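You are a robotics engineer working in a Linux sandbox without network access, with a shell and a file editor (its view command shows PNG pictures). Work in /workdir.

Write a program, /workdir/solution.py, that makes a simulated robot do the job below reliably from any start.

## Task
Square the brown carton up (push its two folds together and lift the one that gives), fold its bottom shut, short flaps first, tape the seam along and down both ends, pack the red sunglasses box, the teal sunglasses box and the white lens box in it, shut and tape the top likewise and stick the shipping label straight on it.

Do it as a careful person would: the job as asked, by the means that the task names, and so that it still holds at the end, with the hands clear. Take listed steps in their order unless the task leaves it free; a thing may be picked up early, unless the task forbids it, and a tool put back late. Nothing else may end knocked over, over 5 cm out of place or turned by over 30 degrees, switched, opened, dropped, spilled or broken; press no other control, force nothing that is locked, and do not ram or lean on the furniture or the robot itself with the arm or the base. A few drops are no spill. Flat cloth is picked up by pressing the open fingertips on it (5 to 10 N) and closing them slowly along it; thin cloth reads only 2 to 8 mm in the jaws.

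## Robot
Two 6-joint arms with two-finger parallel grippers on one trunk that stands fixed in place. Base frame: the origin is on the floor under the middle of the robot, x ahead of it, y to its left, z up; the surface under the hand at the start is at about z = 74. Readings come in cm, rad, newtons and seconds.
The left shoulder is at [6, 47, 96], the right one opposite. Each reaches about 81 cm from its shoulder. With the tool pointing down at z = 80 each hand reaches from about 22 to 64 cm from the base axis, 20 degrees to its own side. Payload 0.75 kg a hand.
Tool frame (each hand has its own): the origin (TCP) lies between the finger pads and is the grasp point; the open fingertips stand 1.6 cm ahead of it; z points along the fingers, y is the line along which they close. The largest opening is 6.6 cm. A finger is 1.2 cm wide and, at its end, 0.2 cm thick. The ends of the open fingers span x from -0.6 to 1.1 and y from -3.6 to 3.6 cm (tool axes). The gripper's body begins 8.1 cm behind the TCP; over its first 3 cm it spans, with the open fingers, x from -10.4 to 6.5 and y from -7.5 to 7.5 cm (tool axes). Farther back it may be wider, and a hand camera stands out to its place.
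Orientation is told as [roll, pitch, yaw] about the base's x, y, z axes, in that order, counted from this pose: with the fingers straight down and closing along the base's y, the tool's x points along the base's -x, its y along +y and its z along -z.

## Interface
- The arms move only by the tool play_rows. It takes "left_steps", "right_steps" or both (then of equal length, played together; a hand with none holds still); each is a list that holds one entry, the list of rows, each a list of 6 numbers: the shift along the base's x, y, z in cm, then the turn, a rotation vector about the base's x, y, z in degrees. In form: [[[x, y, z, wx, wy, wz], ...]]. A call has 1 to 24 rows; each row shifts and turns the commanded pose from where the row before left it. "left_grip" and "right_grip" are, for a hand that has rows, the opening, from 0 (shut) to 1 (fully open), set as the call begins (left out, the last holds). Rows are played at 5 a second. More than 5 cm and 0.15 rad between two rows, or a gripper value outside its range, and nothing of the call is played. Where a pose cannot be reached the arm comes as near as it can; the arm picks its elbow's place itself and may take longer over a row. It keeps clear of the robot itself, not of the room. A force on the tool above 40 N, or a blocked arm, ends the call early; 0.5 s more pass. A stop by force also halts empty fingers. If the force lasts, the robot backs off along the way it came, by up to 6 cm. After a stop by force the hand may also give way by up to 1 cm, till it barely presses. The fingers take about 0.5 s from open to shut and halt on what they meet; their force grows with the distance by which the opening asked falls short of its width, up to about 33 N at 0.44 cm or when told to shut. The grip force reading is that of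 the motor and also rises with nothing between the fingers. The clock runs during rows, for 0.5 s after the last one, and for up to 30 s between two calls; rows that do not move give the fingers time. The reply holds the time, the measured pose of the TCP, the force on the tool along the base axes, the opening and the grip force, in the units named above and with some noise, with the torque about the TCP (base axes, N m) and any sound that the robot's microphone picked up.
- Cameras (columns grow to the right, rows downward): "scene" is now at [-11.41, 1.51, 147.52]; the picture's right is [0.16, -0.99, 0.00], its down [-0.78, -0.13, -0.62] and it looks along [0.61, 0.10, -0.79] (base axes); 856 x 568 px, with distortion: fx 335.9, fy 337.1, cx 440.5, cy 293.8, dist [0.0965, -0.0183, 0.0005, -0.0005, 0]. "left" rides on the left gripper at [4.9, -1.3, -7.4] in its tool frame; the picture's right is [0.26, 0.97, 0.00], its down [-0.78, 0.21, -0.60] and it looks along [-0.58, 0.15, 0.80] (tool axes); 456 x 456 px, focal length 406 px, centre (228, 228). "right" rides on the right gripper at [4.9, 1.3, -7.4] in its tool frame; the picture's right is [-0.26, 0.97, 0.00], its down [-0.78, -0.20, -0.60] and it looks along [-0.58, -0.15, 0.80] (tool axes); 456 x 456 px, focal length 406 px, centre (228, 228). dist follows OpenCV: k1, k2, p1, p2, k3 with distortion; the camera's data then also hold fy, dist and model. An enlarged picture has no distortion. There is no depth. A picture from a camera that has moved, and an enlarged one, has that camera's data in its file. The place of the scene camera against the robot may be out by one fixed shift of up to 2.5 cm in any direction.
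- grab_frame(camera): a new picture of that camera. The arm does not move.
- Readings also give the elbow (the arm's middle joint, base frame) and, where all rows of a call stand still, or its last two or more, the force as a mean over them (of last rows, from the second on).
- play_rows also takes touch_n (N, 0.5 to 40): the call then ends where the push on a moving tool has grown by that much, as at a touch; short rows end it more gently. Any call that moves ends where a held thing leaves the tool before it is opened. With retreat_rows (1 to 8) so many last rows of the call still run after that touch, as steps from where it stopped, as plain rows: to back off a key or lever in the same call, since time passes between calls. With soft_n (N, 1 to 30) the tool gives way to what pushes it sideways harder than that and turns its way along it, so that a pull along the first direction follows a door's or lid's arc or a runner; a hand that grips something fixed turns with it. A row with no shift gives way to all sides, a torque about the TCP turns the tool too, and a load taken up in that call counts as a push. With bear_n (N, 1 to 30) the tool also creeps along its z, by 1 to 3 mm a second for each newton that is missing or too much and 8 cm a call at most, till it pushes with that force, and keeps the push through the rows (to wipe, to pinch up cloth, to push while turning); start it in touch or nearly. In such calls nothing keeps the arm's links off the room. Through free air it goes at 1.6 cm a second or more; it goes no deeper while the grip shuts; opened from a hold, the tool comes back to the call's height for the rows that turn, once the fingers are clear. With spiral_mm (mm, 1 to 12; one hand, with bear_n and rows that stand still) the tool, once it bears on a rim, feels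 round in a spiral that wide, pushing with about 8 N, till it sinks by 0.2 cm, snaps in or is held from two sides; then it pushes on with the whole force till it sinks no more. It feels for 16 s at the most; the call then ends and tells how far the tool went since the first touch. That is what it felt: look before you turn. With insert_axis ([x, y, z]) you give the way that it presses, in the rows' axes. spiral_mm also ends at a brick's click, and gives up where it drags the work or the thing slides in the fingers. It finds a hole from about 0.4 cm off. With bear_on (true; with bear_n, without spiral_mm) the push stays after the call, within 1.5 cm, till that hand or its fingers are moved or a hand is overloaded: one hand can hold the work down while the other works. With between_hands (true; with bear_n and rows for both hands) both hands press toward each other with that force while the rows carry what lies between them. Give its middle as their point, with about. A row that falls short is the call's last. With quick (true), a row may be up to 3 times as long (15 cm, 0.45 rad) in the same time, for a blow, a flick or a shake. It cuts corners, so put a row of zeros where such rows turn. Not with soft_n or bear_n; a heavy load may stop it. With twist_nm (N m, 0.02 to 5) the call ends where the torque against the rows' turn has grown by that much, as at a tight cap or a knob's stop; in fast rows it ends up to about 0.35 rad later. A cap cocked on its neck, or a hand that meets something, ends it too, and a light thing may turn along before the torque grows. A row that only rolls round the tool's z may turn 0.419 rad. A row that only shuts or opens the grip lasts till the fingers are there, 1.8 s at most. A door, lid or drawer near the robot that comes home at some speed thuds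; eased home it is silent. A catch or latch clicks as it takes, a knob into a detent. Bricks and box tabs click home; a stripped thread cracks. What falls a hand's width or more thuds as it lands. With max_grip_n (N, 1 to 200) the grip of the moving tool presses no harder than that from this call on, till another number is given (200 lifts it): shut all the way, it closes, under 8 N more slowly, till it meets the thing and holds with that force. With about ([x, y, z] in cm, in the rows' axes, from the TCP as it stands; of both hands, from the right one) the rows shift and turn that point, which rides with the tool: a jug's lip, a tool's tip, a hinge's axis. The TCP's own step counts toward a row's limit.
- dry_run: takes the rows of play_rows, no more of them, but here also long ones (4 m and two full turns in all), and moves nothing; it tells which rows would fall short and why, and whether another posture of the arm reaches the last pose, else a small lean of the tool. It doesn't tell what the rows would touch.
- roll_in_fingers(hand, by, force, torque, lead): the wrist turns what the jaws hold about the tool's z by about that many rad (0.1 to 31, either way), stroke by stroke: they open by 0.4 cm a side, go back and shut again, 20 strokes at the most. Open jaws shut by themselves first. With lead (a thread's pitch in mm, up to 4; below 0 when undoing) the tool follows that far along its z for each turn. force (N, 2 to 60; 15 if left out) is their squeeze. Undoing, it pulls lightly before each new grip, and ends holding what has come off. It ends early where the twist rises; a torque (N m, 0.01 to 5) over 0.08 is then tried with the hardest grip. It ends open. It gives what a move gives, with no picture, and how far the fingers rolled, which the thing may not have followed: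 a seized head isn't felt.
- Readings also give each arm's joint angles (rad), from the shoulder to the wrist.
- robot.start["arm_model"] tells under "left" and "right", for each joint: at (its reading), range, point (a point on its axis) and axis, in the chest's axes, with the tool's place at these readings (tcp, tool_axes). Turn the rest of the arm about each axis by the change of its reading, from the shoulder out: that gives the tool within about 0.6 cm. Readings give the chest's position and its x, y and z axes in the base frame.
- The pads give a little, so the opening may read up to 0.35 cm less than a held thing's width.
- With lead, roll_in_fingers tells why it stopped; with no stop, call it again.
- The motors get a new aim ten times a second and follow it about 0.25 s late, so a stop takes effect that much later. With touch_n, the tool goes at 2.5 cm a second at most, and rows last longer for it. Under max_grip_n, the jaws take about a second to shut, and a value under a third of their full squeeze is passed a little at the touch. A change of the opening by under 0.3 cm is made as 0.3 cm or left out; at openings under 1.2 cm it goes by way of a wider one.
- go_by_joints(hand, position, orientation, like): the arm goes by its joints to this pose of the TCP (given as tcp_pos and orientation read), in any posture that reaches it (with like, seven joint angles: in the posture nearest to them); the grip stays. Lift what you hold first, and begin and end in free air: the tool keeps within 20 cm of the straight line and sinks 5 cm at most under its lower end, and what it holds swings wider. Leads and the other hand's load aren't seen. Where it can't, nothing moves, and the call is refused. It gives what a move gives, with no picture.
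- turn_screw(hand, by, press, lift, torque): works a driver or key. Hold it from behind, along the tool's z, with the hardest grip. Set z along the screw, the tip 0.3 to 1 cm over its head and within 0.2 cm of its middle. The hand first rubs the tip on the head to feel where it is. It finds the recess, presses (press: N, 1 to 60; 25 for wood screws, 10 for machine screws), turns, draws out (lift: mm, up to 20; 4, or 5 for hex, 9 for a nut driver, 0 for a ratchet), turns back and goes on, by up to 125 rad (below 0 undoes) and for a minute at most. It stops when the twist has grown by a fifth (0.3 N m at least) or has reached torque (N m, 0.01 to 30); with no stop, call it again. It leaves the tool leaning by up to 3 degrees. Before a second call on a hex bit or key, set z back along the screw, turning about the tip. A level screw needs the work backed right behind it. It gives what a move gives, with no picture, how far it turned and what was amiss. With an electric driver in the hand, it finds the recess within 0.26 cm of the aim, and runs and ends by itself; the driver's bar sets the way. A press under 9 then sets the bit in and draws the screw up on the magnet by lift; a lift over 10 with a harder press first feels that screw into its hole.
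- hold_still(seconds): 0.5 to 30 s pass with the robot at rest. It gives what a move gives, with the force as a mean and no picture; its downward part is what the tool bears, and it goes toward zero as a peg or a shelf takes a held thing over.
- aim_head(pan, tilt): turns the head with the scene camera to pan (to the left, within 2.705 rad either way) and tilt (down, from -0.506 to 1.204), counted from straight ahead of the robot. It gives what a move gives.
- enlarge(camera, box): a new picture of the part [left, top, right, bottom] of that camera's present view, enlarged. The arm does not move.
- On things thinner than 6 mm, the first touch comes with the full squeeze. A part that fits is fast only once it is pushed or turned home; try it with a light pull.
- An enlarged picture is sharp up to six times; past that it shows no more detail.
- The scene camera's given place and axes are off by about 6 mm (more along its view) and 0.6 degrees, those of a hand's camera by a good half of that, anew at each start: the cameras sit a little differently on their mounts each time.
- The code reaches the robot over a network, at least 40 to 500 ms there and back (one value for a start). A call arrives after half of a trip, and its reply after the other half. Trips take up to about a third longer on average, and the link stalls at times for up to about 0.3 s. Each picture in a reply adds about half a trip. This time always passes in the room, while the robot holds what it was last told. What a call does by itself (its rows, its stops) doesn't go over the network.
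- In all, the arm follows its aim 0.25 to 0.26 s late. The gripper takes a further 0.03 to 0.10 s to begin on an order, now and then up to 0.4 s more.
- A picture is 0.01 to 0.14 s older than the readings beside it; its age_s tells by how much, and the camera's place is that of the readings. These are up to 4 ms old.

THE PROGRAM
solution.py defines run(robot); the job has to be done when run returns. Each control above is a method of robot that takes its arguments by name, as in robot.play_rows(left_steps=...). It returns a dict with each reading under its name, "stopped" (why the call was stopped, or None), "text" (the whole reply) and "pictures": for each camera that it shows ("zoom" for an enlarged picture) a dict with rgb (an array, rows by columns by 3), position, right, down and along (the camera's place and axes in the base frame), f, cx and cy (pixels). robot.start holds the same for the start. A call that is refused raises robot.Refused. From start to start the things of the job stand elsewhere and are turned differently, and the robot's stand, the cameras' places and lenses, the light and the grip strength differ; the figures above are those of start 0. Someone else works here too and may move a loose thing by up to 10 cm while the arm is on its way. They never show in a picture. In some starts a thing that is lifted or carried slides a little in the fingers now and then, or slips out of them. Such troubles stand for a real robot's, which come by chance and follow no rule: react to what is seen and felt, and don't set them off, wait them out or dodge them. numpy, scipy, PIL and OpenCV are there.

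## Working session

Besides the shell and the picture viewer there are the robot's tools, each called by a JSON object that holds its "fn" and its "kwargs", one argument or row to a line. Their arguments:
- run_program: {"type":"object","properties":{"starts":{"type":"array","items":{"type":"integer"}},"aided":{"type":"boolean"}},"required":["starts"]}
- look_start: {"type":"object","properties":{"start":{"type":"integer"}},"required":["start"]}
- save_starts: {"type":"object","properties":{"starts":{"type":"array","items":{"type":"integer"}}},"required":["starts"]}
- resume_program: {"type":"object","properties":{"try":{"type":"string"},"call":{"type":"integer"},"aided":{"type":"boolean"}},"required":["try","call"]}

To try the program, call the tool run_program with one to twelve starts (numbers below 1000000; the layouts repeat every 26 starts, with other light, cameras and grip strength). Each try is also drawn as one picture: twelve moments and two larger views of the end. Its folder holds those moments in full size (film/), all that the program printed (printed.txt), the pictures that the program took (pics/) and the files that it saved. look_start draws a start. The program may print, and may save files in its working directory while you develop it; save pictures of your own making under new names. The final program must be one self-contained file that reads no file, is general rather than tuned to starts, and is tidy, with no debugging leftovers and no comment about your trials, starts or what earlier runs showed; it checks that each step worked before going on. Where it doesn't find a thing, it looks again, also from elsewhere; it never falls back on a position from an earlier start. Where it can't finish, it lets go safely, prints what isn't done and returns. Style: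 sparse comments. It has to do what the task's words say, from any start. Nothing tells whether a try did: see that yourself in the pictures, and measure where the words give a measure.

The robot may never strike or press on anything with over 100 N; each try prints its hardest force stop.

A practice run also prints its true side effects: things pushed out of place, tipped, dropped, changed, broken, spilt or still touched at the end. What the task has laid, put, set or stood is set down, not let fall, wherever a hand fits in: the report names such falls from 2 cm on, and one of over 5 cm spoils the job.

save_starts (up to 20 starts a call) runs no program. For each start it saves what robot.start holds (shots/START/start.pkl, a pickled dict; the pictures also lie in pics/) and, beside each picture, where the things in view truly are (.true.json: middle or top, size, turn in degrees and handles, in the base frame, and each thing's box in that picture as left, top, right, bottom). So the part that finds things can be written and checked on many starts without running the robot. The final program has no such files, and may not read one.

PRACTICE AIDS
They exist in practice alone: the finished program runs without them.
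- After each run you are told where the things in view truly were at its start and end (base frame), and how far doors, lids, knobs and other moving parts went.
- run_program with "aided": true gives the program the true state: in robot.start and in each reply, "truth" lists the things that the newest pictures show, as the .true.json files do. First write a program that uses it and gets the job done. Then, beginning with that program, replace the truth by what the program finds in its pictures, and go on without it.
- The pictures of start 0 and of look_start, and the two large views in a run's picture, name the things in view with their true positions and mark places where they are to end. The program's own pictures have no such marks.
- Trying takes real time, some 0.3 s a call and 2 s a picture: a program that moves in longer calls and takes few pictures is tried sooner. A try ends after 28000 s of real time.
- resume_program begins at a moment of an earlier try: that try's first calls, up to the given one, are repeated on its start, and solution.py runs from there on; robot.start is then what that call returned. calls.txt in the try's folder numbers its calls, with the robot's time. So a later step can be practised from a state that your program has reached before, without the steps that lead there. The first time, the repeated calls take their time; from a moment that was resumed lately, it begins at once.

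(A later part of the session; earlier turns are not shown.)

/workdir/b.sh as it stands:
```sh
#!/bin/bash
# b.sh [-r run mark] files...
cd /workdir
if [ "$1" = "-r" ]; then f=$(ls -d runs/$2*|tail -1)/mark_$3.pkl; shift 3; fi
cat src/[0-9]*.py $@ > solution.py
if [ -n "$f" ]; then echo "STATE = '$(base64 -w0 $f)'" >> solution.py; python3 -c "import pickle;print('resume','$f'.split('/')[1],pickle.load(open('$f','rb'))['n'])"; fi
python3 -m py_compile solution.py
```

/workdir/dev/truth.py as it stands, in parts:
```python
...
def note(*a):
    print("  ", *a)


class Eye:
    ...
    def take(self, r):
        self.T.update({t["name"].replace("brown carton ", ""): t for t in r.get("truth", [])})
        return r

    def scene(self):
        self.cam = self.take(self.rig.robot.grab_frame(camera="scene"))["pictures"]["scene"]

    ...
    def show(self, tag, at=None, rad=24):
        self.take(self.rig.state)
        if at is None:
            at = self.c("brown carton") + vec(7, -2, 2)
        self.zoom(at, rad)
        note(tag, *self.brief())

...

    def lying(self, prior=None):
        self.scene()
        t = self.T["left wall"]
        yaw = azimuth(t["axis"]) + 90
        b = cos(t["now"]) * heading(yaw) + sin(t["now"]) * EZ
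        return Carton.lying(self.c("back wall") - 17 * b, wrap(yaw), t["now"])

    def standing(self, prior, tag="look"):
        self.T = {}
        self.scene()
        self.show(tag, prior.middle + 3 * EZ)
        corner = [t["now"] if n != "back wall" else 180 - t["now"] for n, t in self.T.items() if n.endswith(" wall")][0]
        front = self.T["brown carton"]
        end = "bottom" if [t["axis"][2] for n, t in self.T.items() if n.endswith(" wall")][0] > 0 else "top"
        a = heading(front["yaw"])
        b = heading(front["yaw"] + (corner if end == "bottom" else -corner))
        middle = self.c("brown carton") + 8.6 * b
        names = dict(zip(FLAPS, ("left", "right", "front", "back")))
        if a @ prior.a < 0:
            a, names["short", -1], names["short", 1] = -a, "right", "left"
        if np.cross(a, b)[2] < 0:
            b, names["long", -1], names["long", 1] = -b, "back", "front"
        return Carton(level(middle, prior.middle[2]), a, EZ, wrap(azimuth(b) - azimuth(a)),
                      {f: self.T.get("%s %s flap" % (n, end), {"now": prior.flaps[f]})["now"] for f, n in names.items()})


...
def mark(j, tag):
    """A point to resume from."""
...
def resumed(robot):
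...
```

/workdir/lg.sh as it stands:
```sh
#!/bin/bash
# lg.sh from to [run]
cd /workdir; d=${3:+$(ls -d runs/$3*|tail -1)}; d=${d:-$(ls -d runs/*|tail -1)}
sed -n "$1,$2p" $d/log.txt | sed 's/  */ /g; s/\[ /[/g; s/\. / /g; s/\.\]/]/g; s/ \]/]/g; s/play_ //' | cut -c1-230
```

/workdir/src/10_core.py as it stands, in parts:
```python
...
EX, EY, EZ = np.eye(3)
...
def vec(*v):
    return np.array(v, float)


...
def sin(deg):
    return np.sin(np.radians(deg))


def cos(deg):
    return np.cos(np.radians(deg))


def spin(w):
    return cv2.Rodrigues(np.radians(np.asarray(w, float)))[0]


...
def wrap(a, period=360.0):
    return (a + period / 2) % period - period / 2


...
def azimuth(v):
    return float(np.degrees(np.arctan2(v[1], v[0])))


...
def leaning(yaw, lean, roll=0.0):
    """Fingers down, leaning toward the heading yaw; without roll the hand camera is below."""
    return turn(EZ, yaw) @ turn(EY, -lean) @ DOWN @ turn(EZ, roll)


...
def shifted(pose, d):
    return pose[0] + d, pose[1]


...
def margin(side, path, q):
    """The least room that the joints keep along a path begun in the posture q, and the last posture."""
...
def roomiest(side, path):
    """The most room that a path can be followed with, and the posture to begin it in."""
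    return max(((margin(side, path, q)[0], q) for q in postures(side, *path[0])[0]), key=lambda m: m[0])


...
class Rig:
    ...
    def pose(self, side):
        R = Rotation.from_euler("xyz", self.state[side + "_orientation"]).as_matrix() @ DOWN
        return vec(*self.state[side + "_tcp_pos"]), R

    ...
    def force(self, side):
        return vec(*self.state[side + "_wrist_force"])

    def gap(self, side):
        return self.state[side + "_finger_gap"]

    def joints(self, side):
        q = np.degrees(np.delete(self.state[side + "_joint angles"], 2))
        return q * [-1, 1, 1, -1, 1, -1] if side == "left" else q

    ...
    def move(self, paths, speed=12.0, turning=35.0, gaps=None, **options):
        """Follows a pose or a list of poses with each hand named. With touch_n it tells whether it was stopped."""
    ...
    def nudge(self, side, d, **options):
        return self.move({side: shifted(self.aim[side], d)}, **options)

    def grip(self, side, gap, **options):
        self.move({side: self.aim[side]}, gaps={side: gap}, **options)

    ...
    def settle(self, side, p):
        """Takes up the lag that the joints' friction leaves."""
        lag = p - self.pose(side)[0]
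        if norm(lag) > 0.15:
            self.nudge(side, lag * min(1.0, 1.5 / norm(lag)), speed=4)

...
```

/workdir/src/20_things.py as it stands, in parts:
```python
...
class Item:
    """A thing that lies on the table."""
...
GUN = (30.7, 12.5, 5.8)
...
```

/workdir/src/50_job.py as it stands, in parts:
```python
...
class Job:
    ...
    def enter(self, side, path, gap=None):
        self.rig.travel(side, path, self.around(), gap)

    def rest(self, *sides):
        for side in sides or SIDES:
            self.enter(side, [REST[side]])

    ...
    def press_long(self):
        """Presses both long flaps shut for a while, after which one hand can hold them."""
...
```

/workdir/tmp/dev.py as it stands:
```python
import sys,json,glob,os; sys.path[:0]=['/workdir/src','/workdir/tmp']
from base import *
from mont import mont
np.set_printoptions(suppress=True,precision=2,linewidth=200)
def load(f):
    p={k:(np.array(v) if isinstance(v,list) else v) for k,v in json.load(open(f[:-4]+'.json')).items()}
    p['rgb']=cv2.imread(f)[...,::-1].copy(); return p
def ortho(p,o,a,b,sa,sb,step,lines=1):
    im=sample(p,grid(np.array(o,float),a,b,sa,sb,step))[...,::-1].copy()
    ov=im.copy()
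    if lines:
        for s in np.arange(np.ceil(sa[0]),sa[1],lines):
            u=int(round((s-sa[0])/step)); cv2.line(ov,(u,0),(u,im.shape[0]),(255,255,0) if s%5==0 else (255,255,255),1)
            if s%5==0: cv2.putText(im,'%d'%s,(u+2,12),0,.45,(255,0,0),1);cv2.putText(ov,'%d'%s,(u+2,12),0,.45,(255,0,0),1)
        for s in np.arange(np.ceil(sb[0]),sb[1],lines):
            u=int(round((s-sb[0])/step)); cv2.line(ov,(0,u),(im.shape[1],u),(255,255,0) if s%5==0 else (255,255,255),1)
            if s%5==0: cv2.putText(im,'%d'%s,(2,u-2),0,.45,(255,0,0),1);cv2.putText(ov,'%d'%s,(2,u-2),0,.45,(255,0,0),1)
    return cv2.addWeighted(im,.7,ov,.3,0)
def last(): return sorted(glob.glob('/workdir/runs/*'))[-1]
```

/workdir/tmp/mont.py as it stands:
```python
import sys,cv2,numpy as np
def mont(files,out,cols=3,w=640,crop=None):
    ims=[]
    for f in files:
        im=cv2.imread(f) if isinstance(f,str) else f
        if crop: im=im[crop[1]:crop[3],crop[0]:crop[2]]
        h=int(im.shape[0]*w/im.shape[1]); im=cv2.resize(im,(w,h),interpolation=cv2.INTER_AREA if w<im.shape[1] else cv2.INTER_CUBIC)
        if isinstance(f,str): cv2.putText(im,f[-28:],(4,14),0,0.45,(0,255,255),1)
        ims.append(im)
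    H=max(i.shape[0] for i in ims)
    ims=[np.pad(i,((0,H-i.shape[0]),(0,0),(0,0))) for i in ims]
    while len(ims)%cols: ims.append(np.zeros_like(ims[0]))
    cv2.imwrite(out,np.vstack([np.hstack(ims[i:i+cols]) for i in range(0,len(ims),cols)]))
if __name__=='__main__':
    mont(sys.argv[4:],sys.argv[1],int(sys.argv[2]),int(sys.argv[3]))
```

{"fn": "resume_program", "kwargs": {
  "try": "048_start1",
  "call": 155,
  "aided": true
}}

```text
start 1: the program crashed; ended at 444 s after 36 calls; force stops 0; side effects: none; picture: runs/049_start1/film.png
truly, at the start (base frame, cm): brown carton middle [34.7, -12.3, 74.2], turned -76.0 degrees; red sunglasses box middle [41.1, 8.3, 76.1], turned 13.0 degrees; brown carton inside top [30.4, -13.4, 82.8], turned -76.0 degrees; teal sunglasses box middle [43.6, 19.9, 76.1], turned 9.0 degrees; white lens box middle [59.5, 5.6, 76.0], turned -164.0 degrees; shipping label middle [58.3, 22.5, 81.5], turned -93.0 degrees; brown carton left wall middle [33.9, -8.9, 74.9], turned to 2.0 degrees (shut 90.0, open 0.0); brown carton left bottom flap middle [25.2, -11.1, 74.9], turned to 0.0 degrees (shut 90.0, open 0.0); brown carton front bottom flap middle [25.6, -14.6, 74.2], turned to 0.0 degrees (shut 90.0, open 0.0); brown carton left top flap middle [42.6, -6.7, 74.9], turned to 0.0 degrees (shut 90.0, open 0.0); brown carton back wall middle [39.0, -28.7, 75.2], turned to 178.0 degrees (shut 90.0, open 0.0); brown carton back bottom flap middle [29.9, -31.1, 75.2], turned to 0.0 degrees (shut 90.0, open 0.0); brown carton front top flap middle [43.8, -10.0, 74.2], turned to 0.0 degrees (shut 90.0, open 0.0); brown carton back top flap middle [48.1, -26.4, 75.2], turned to 0.0 degrees (shut 90.0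, open 0.0); label feeder middle [60.9, 22.4, 77.7], turned -93.0 degrees
truly, at the end (base frame, cm): brown carton middle [34.6, -16.7, 87.6], turned -41.0 degrees; red sunglasses box middle [34.4, 28.0, 76.1], turned 16.0 degrees; brown carton inside top [40.3, -10.2, 92.1], turned -41.0 degrees; teal sunglasses box middle [43.6, 19.9, 76.1], turned 9.0 degrees; white lens box middle [59.5, 5.6, 76.0], turned -164.0 degrees; shipping label middle [58.3, 22.5, 81.5], turned -93.0 degrees; red tape gun middle [45.8, -54.4, 76.9], turned 7.0 degrees; brown carton front bottom flap middle [36.8, -14.1, 95.3], turned to 53.0 degrees (shut 90.0, open 0.0); brown carton right bottom flap middle [46.3, -15.4, 92.5], turned to 88.0 degrees (shut 90.0, open 0.0)
truly, parts that move: brown carton left wall turns from 90 (shut) to 0 (open) degrees: 2 at the start, 2 to 89.6 on the way, 89.3 at the end; brown carton left bottom flap turns from 90 (shut) to 0 (open) degrees: 0 at the start, 0 to 105.1 on the way, 88 at the end; brown carton front bottom flap turns from 90 (shut) to 0 (open) degrees: 0 at the start, -0.6 to 90.3 on the way, 53 at the end; brown carton left top flap turns from 90 (shut) to 0 (open) degrees: 0 at the start, -0.9 to 0 on the way, -0.9 at the end; brown carton back wall turns from 90 (shut) to 0 (open) degrees: 178 at the start, 90.4 to 178 on the way, 90.7 at the end; brown carton back bottom flap turns from 90 (shut) to 0 (open) degrees: 0 at the start, -1.5 to 90.3 on the way, 53.1 at the end; brown carton front top flap turns from 90 (shut) to 0 (open) degrees: 0 at the start, -1.6 to 1.6 on the way, 0.2 at the end; brown carton back top flap turns from 90 (shut) to 0 (open) degrees: 0 at the start, 0 to 3.8 on the way, 2.2 at the end
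   left -1 2.0 2.0 (70, 9, 1, np.float64(1.0))
   right -1 2.0 -5.5 (70, 7, -1, np.float64(0.3))
   pinched {'backB': 38, 'leftB': 84, 'leftwall': 88, 'rightB': 89} [35.2, -18.1, 87.7] -37.0 90
   started {'backB': 30, 'frontB': 42, 'leftB': 87, 'leftwall': 90, 'rightB': 86} [35.2, -18.4, 87.6] -38.0 90
   held {'backB': 30, 'backT': 3, 'frontB': 74, 'leftB': 89, 'leftwall': 89, 'rightB': 88} [35.3, -18.0, 87.7] -38.0 90
   look {'backB': 30, 'frontB': 42, 'leftB': 88, 'leftwall': 89, 'rightB': 87} [34.1, -17.1, 87.6] -41.0 90
MARK bent 176
   pair 2.0 [(30, 40, 0), (30, -20, 0)]
   pressed {'backB': 90, 'backT': 3, 'frontB': 90, 'leftB': 90, 'leftwall': 89, 'rightB': 90} [34.3, -17.1, 87.6] -41.0 90
   look {'frontB': 53, 'rightB': 88} [34.6, -16.7, 87.6] -41.0 90
Traceback (most recent call last):
  File "solution.py", line 1104, in run
    j.carton = j.eye.standing(j.carton); mark(j, "longs")
               ~~~~~~~~~~~~~~^^^^^^^^^^
  File "solution.py", line 1018, in standing
    corner = [t["now"] if n != "back wall" else 180 - t["now"] for n, t in self.T.items() if n.endswith(" wall")][0]
             ~~~~~~~~~~~~~~~~~~~~~~~~~~~~~~~~~~~~~~~~~~~~~~~~~~~~~~~~~~~~~~~~~~~~~~~~~~~~~~~~~~~~~~~~~~~~~~~~~~~~^^^
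IndexError: list index out of range
```

```bash
cd /workdir
ls runs/00[5-9]*/pics | head -100 | tr '\n' ' '; cat tmp/plan2.py | head -50
```

```text
runs/005_start3/pics: 000_left.json 000_left.png 000_right.json 000_right.png 000_scene.json 000_scene.png 002_scene.json 002_scene.png 003_zoom.json 003_zoom.png 005_zoom.json 005_zoom.png 007_zoom.json 007_zoom.png 008_right.json 008_right.png 011_zoom.json 011_zoom.png 030_zoom.json 030_zoom.png  runs/006_start3/pics: 000_left.json 000_left.png 000_right.json 000_right.png 000_scene.json 000_scene.png 002_scene.json 002_scene.png 003_zoom.json 003_zoom.png 005_right.json 005_right.png 007_right.json 007_right.png 010_right.json 010_right.png 012_right.json 012_right.png 015_right.json 015_right.png 017_right.json 017_right.png 021_right.json 021_right.png 026_zoom.json 026_zoom.png 028_zoom.json 028_zoom.png 029_zoom.json 029_zoom.png 030_right.json 030_right.png 033_left.json 033_left.png  runs/007_start3/pics: 000_left.json 000_left.png 000_right.json 000_right.png 000_scene.json 000_scene.png 006_right.json 006_right.png 008_right.json 008_right.png 012_right.json 012_right.png 013_scene.json 013_scene.png 014_zoom.json 014_zoom.png 023_right.json 023_right.png 026_right.json 026_right.png 030_right.json 030_right.png 031_zoom.json 031_zoom.png 041_right.json 041_right.png 043_right.json 043_right.png 047_right.json 047_right.png 048_zoom.json 048_zoom.png  runs/008_start3/pics: 000_left.json 000_left.png 000_right.json 000_right.png 000_scene.json 000_scene.png 011_scene.json from dev import *
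exec(open('/workdir/exp/gunlib.py').read())
def tape_path(W,h,top,es):
    X=heading(h); C=vec(*W,top); r=1.15; L=12.4+r
    pts=[(C-L*X-5*EZ,es[0]),(C-L*X+r*EZ,es[1]),(C+r*EZ,es[2]),(C+L*X+r*EZ,es[3]),(C+L*X-5*EZ,es[4]),(C+L*X-5*EZ,es[5])]
    return [gun_pose(p,h,e) for p,e in pts]
es=(105,95,65,35,25,60)
for lean,roll in((42,0),(42,180),(0,0),(0,180)):
  GRIP_R=leaning(0,lean)@turn(EZ,roll); print(lean,roll)
  for W in((42,0),(42,-10),(42,-20),(42,-30),(35,-10),(48,-20)):
    print('%9s'%str(W),' '.join('%d:%4d'%(h,max(-99,min(room('right',tape_path(W,h,z,es)) for z in(93.1,84.9)))) for h in range(75,256,15)))
GRIP_R=leaning(0,42)
for p,R in tape_path((42,-15),150,93.1,es): print(p,postures('right',p,R),joints('right',p,R)[1])
```

```bash
cd /workdir && ls runs/008*/pics/*zoom.png runs/009*/pics/*zoom.png runs/010*/pics/*zoom.png 2>/dev/null | tr '\n' ' '; python3 tmp/mont.py tmp/m.png 3 520 runs/005*/pics/00[35]_zoom.png runs/005*/pics/008_right.png $(ls runs/009*/pics/*zoom.png | tail -3)
```

```text
runs/008_start3/pics/012_zoom.png runs/008_start3/pics/017_zoom.png runs/008_start3/pics/024_zoom.png runs/008_start3/pics/026_zoom.png runs/008_start3/pics/028_zoom.png runs/008_start3/pics/031_zoom.png runs/008_start3/pics/033_zoom.png runs/009_start3/pics/018_zoom.png runs/009_start3/pics/022_zoom.png runs/009_start3/pics/026_zoom.png runs/009_start3/pics/029_zoom.png runs/009_start3/pics/031_zoom.png runs/009_start3/pics/033_zoom.png runs/009_start3/pics/038_zoom.png runs/009_start3/pics/040_zoom.png runs/009_start3/pics/043_zoom.png runs/009_start3/pics/045_zoom.png runs/009_start3/pics/050_zoom.png runs/009_start3/pics/052_zoom.png runs/009_start3/pics/054_zoom.png runs/010_start3/pics/005_zoom.png runs/010_start3/pics/007_zoom.png runs/010_start3/pics/009_zoom.png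 runs/010_start3/pics/012_zoom.png runs/010_start3/pics/014_zoom.png runs/010_start3/pics/017_zoom.png runs/010_start3/pics/019_zoom.png runs/010_start3/pics/022_zoom.png 
```

View /workdir/tmp/m.png

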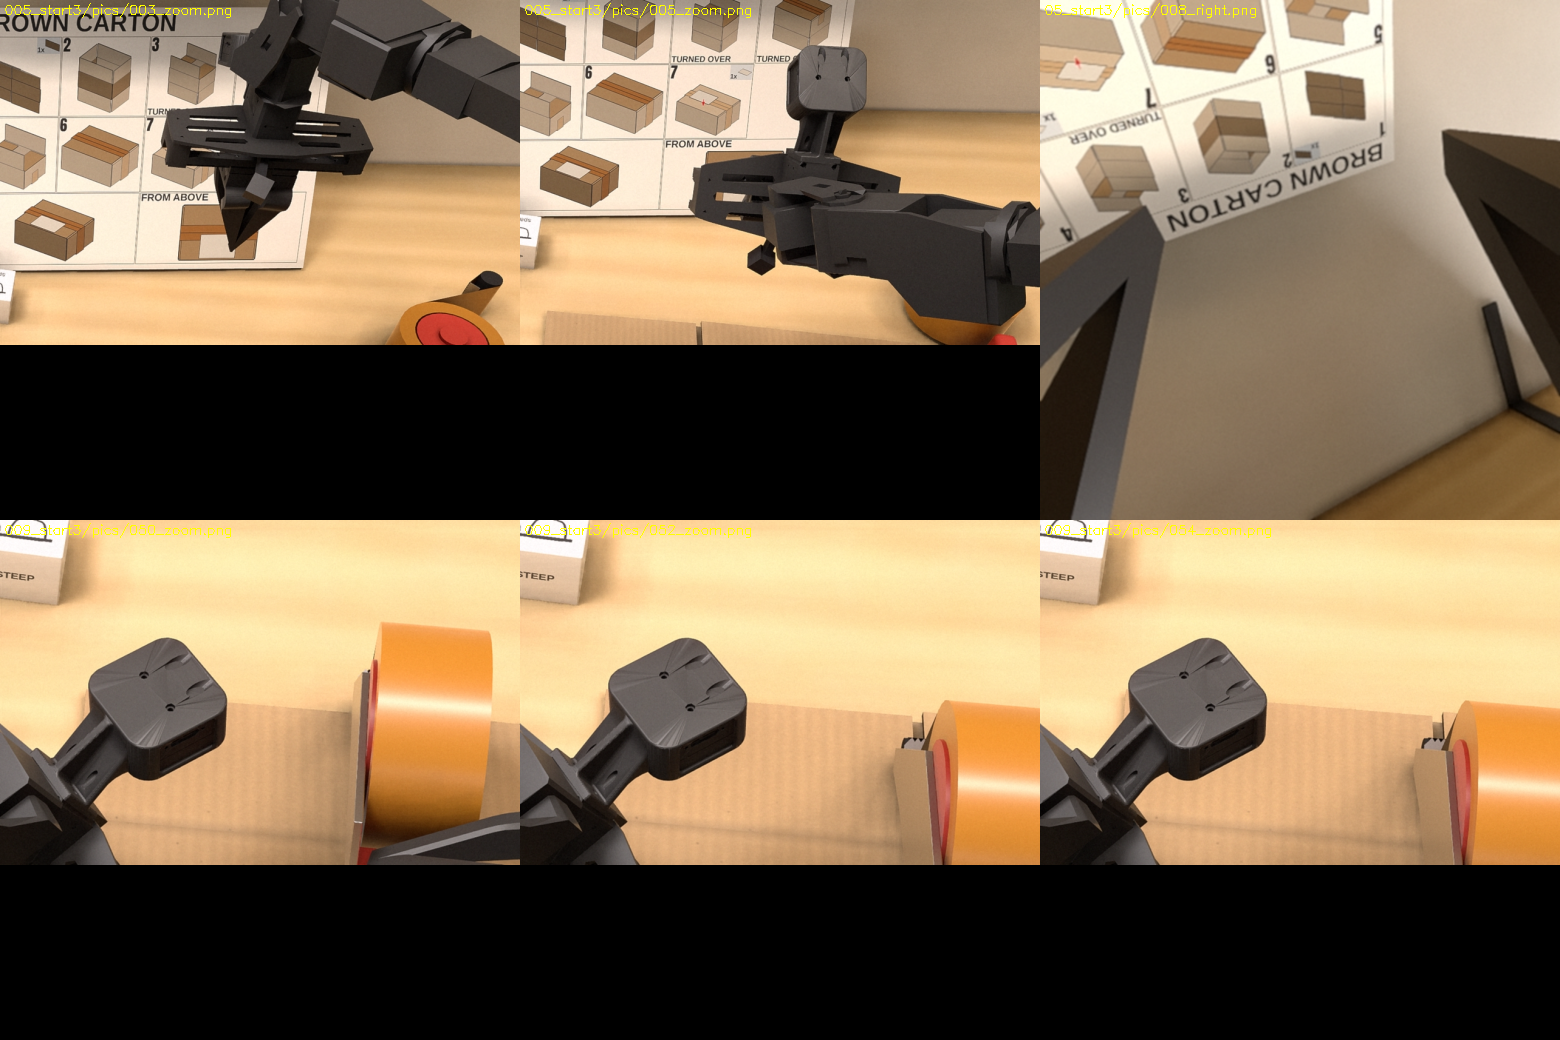

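```bash
cd /workdir && python3 tmp/mont.py tmp/m.png 3 520 runs/006*/pics/003_zoom.png runs/006*/pics/00[57]_right.png runs/006*/pics/02[689]_zoom.png runs/006*/pics/033_left.png runs/008*/pics/012_zoom.png runs/007*/pics/031_zoom.png
```

```text
(no output)
```

View /workdir/tmp/m.png

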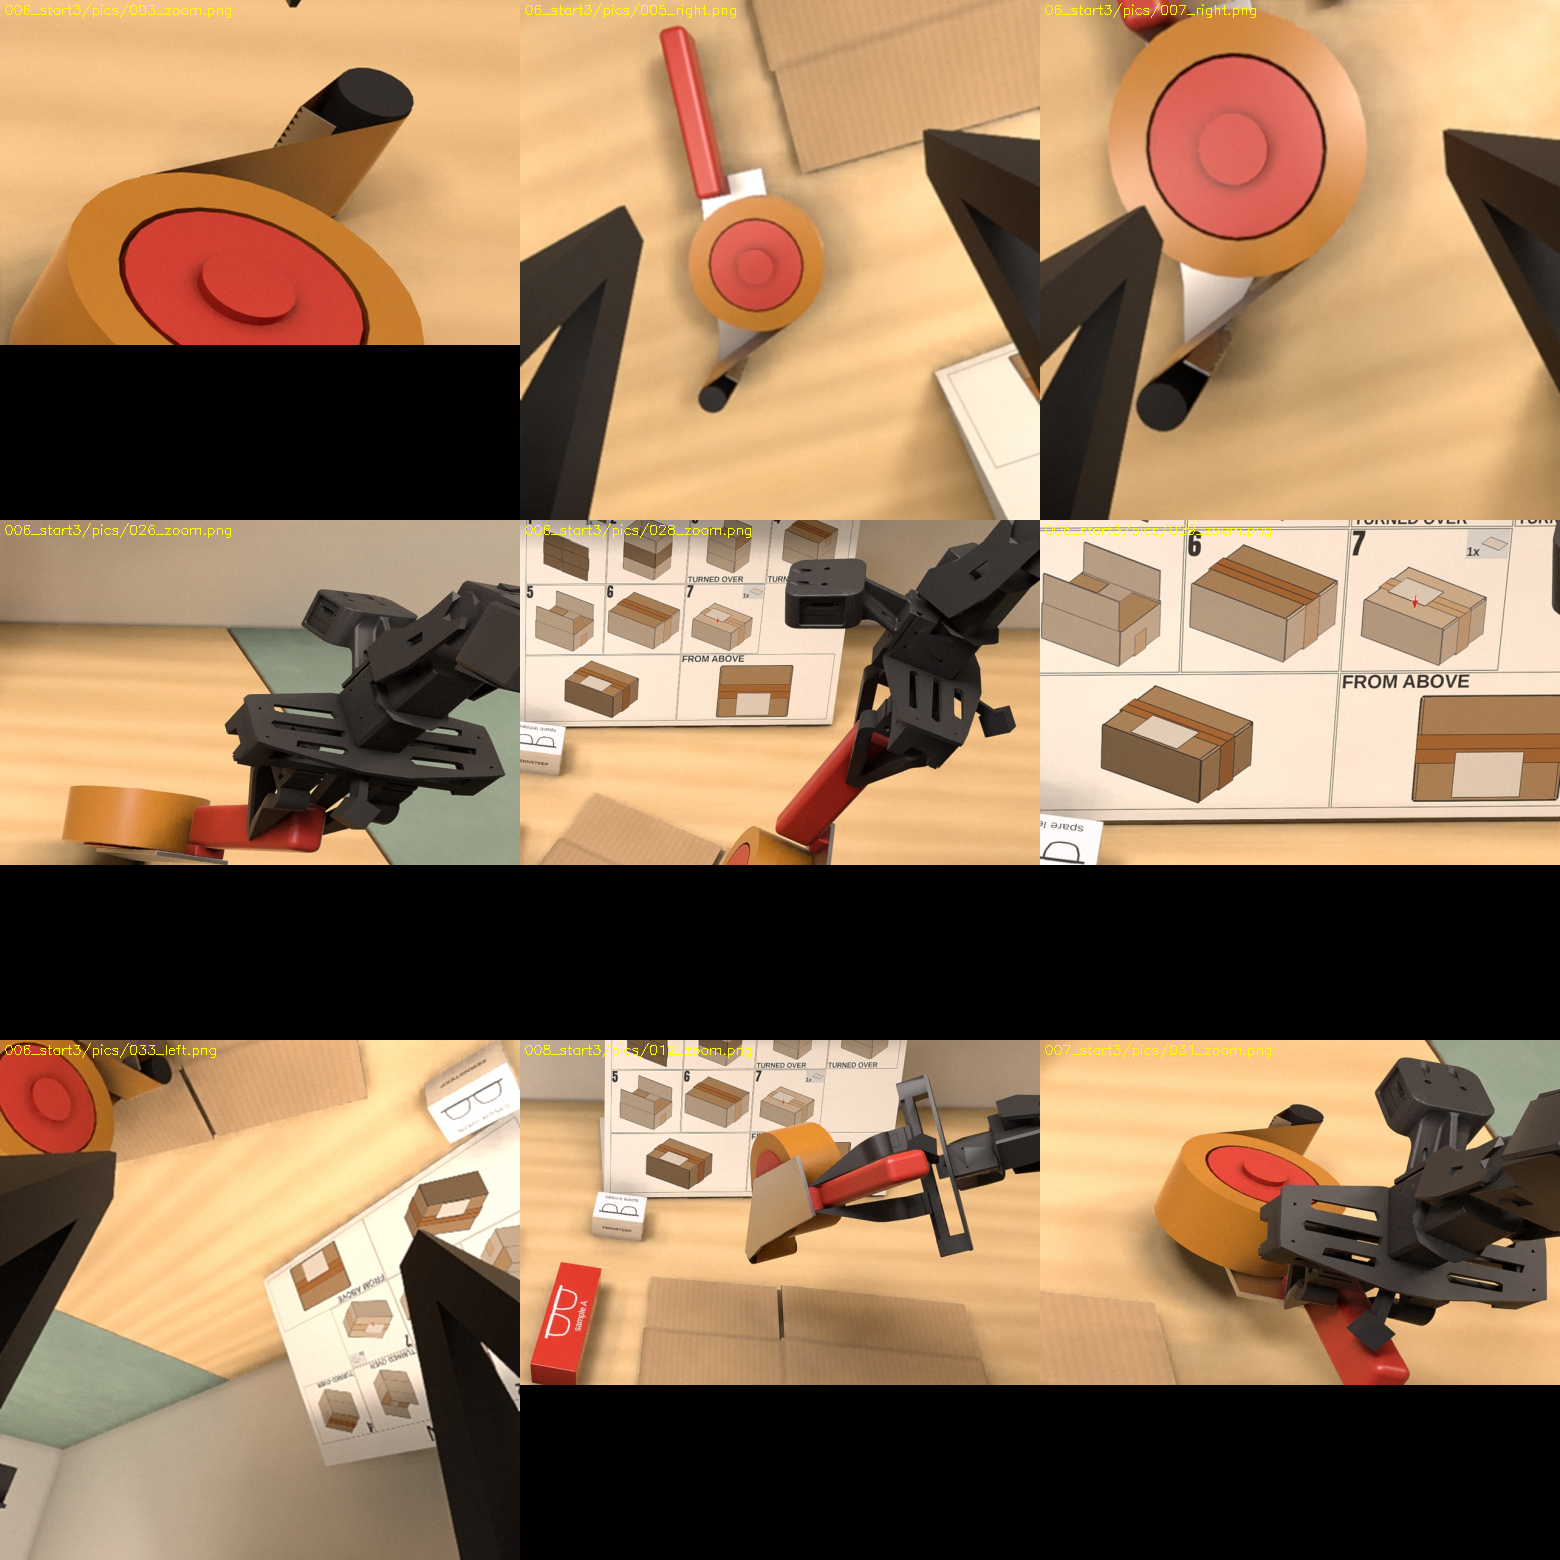

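```bash
cd /workdir && python3 - <<'EOF'
s=open('dev/truth.py').read()
s=s.replace('''        corner = [t["now"] if n != "back wall" else 180 - t["now"] for n, t in self.T.items() if n.endswith(" wall")][0]''','''        corner = ([t["now"] if n != "back wall" else 180 - t["now"] for n, t in self.T.items() if n.endswith(" wall")] + [90])[0]''')
s=s.replace('''        end = "bottom" if [t["axis"][2] for n, t in self.T.items() if n.endswith(" wall")][0] > 0 else "top"''','''        end = "bottom" if prior.middle[2] > 84 else "top"''')
s=s.replace('''    def lying(self, prior=None):''','''    def gun(self):
        self.scene()
        t = self.T["red tape gun"]
        return Item(t["centre"], t["yaw"], GUN)

    def gun_in_hand(self, A0):
        self.take(self.rig.state)
        t = self.T["red tape gun"]
        c, h = vec(*t["centre"]), vec(*t["handles"][0])

        def res(w):
            A = spin(w) @ A0
            return np.r_[(A @ vec(-9.4, -1.75, 0) + c - h) / .05, wrap(azimuth(A[:, 0]) - t["yaw"]) * np.hypot(*A[:2, 0]) / .4, (np.degrees(np.arccos(A[2, 2])) - t["tilt"]) / .4, w / 20]
        w = least_squares(res, np.zeros(3)).x
        return c, spin(w) @ A0, A0.T @ w

    def lying(self, prior=None):''')
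open('dev/truth.py','w').write(s)
EOF
cat > src/60_tape.py <<'EOF'


ROLLER, ROLLER_RADIUS = vec(14.2, -5.1, 0), 1.15
GUN_GRIP = vec(-4.2, -1.7, -0.8), leaning(0, 37, 180)


def gun_axes(way, rise):
    """The gun as it is pulled along way with its handle raised by this angle."""
    return np.column_stack([-cos(rise) * way - sin(rise) * EZ, cos(rise) * EZ - sin(rise) * way, np.cross(EZ, way)])
EOF
cat > dev/t4.py <<'EOF'


def gun_pose(roller, way, rise):
    A = gun_axes(way, rise)
    return roller + A @ (GUN_GRIP[0] - ROLLER), A @ GUN_GRIP[1]


def gun_note(j, tag, show=True):
    g = j.rig; K = j.carton
    if show: j.eye.show(tag, K.top + 4 * EZ, 22)
    p, R = g.pose("right"); A = R @ GUN_GRIP[1].T
    c, B, w = j.eye.gun_in_hand(A)
    F = np.column_stack([-K.a, -K.b, EZ])
    note("   gun", tag, "err", w.round(0), "roller", (c + B @ ROLLER - K.top) @ F, "read", (p + A @ (ROLLER - GUN_GRIP[0]) - K.top) @ F, "gap", g.gap("right"))


def run(robot):
    j = resumed(robot); g = j.rig
    j.press_long(); j.rest()
    j.carton = j.eye.standing(j.carton); G = j.items["gun"] = j.eye.gun(); mark(j, "longs")
    K = j.carton; X = -K.a
    at = (G.at(*GUN_GRIP[0]), G.axes @ GUN_GRIP[1])
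    j.enter("right", [shifted(at, 9 * EZ), at], 4.6)
    g.move({"right": at}, speed=5); g.settle("right", at[0]); print(g.pose("right")[0] - at[0], g.force("right"))
    j.eye.show("at gun", G.centre, 16)
    g.grip("right", 0, max_grip_n=200)
    g.nudge("right", 16 * EZ, speed=8)
    j.eye.show("lifted", G.centre + 16 * EZ, 16); gun_note(j, "lifted", False)
    mark(j, "gun")
    L = 12.36 + ROLLER_RADIUS
    path = [gun_pose(K.top + x * X + z * EZ, X, e) for x, z, e in ((-L - 4, 2, 105), (-L - 3, -6, 105), (-L, -6, 105), (-L, 1, 95), (0, 1, 65), (L, 1, 35), (L, -6, 25), (L, -6, 60))]
    print(roomiest("right", path), g.joints("right"), margin("right", [g.aim["right"]] + path, g.joints("right")))
EOF
./b.sh -r 049 bent dev/truth.py dev/t4.py
```

```text
resume 049_start1 176
```

{"fn": "resume_program", "kwargs": {
  "try": "049_start1",
  "call": 176,
  "aided": true
}}

```text
start 1: the program ran to its end; ended at 460 s after 26 calls; force stops 0; side effects: parcel gun is still touched; picture: runs/050_start1/film.png
truly, at the start (base frame, cm): brown carton middle [34.7, -12.3, 74.2], turned -76.0 degrees; red sunglasses box middle [41.1, 8.3, 76.1], turned 13.0 degrees; brown carton inside top [30.4, -13.4, 82.8], turned -76.0 degrees; teal sunglasses box middle [43.6, 19.9, 76.1], turned 9.0 degrees; white lens box middle [59.5, 5.6, 76.0], turned -164.0 degrees; shipping label middle [58.3, 22.5, 81.5], turned -93.0 degrees; brown carton left wall middle [33.9, -8.9, 74.9], turned to 2.0 degrees (shut 90.0, open 0.0); brown carton left bottom flap middle [25.2, -11.1, 74.9], turned to 0.0 degrees (shut 90.0, open 0.0); brown carton front bottom flap middle [25.6, -14.6, 74.2], turned to 0.0 degrees (shut 90.0, open 0.0); brown carton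 left top flap middle [42.6, -6.7, 74.9], turned to 0.0 degrees (shut 90.0, open 0.0); brown carton back wall middle [39.0, -28.7, 75.2], turned to 178.0 degrees (shut 90.0, open 0.0); brown carton back bottom flap middle [29.9, -31.1, 75.2], turned to 0.0 degrees (shut 90.0, open 0.0); brown carton front top flap middle [43.8, -10.0, 74.2], turned to 0.0 degrees (shut 90.0, open 0.0); brown carton back top flap middle [48.1, -26.4, 75.2], turned to 0.0 degrees (shut 90.0, open 0.0); label feeder middle [60.9, 22.4, 77.7], turned -93.0 degrees
truly, at the end (base frame, cm): brown carton middle [34.8, -16.4, 87.6], turned -41.0 degrees; red sunglasses box middle [34.4, 28.0, 76.1], turned 16.0 degrees; teal sunglasses box middle [43.6, 19.9, 76.1], turned 9.0 degrees; white lens box middle [59.5, 5.6, 76.0], turned -164.0 degrees; shipping label middle [58.3, 22.5, 81.5], turned -93.0 degrees; red tape gun middle [45.8, -54.1, 90.3], turned 9.0 degrees; brown carton right top flap middle [49.8, -18.0, 78.7], turned to -0.7 degrees (shut 90.0, open 0.0); brown carton right bottom flap middle [46.5, -15.1, 92.5], turned to 88.1 degrees (shut 90.0, open 0.0); brown carton front top flap middle [34.8, -16.4, 78.3], turned to 0.2 degrees (shut 90.0, open 0.0); brown carton front bottom flap middle [37.0, -13.8, 95.3], turned to 53.0 degrees (shut 90.0, open 0.0)
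truly, parts that move: brown carton left wall turns from 90 (shut) to 0 (open) degrees: 2 at the start, 2 to 89.6 on the way, 89.2 at the end; brown carton left bottom flap turns from 90 (shut) to 0 (open) degrees: 0 at the start, 0 to 90 on the way, 88 at the end; brown carton front bottom flap turns from 90 (shut) to 0 (open) degrees: 0 at the start, -0.6 to 90.3 on the way, 53 at the end; brown carton left top flap turns from 90 (shut) to 0 (open) degrees: 0 at the start, -0.9 to 0 on the way, -0.9 at the end; brown carton back wall turns from 90 (shut) to 0 (open) degrees: 178 at the start, 90.4 to 178 on the way, 90.8 at the end; brown carton back bottom flap turns from 90 (shut) to 0 (open) degrees: 0 at the start, 0 to 90.3 on the way, 53.1 at the end; brown carton front top flap turns from 90 (shut) to 0 (open) degrees: 0 at the start, -1.4 to 0.2 on the way, 0.2 at the end; brown carton back top flap turns from 90 (shut) to 0 (open) degrees: 0 at the start, 0 to 3.1 on the way, 2.2 at the end
   pair 2.0 [(30, 40, 0), (30, -20, 0)]
   pressed {'backB': 90, 'backT': 2, 'frontB': 90, 'leftB': 90, 'leftwall': 89, 'rightB': 90} [34.3, -17.0, 87.6] -41.0 90
   look {'frontB': 53, 'rightB': 88} [34.8, -16.4, 87.6] -41.0 90
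MARK longs 193
[-0.18 -0.06 -0.18] [-2.3  0.6  2.2]
   at gun {'frontB': 53, 'rightB': 88} [34.8, -16.4, 87.6] -41.0 90
   lifted {'frontB': 53, 'rightB': 88} [34.8, -16.4, 87.6] -41.0 90
      gun lifted err [-0. 12.  1.] roller [-45.75  22.53  -6.31] read [-46.04  22.85  -2.88] gap 2.19
MARK gun 202
(np.float64(28.783746519215327), array([  8.42,  21.76,  64.54,  46.15,  62.19, -43.63])) [-25.21  -3.38 134.42  46.29  26.99 109.72] (np.float64(-235.13310464238918), array([ 83.26,  15.85,  89.82, -62.13,  52.18, 409.92]))
```

```bash
cd /workdir && ./lg.sh 17 30 | cut -c1-200; python3 tmp/mont.py tmp/m.png 3 520 $(ls runs/050*/pics/*zoom.png | tail -3)
```

```text
17 grab_ {'camera': 'scene'} 
MARK longs
18 {'right_grip': 0.7} R d[0 0 0] tip[27.2 -52.1 106.5] F[2 -0 2] g4.6 
19 R d[15.7 -3.2 -21.1] tip[43.9 -54.9 86.3] F[-0 -0 1] g4.6 
20 R d[-0.9 -1.4 -1.8] tip[42.9 -56.3 84.6] F[0 -1 0] g4.6 
21 R d[0 0 -9] tip[42.5 -56.4 75.4] F[-1 1 1] g4.6 
22 R d[0.3 -0.1 -0.5] tip[42.6 -56.5 74.6] F[-2 1 2] g4.6 
23 enlar {'camera': 'scene'} 
24 {'right_grip': 0.0, 'max_grip_n': 200} R d[0 0 0] tip[42.7 -56.5 74.6] F[-2 0 1] g2.2 
25 R d[0 0 16] tip[42.4 -56.3 88.9] F[1 0 -6] g2.2 
26 enlar {'camera': 'scene'} 
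MARK gun
```

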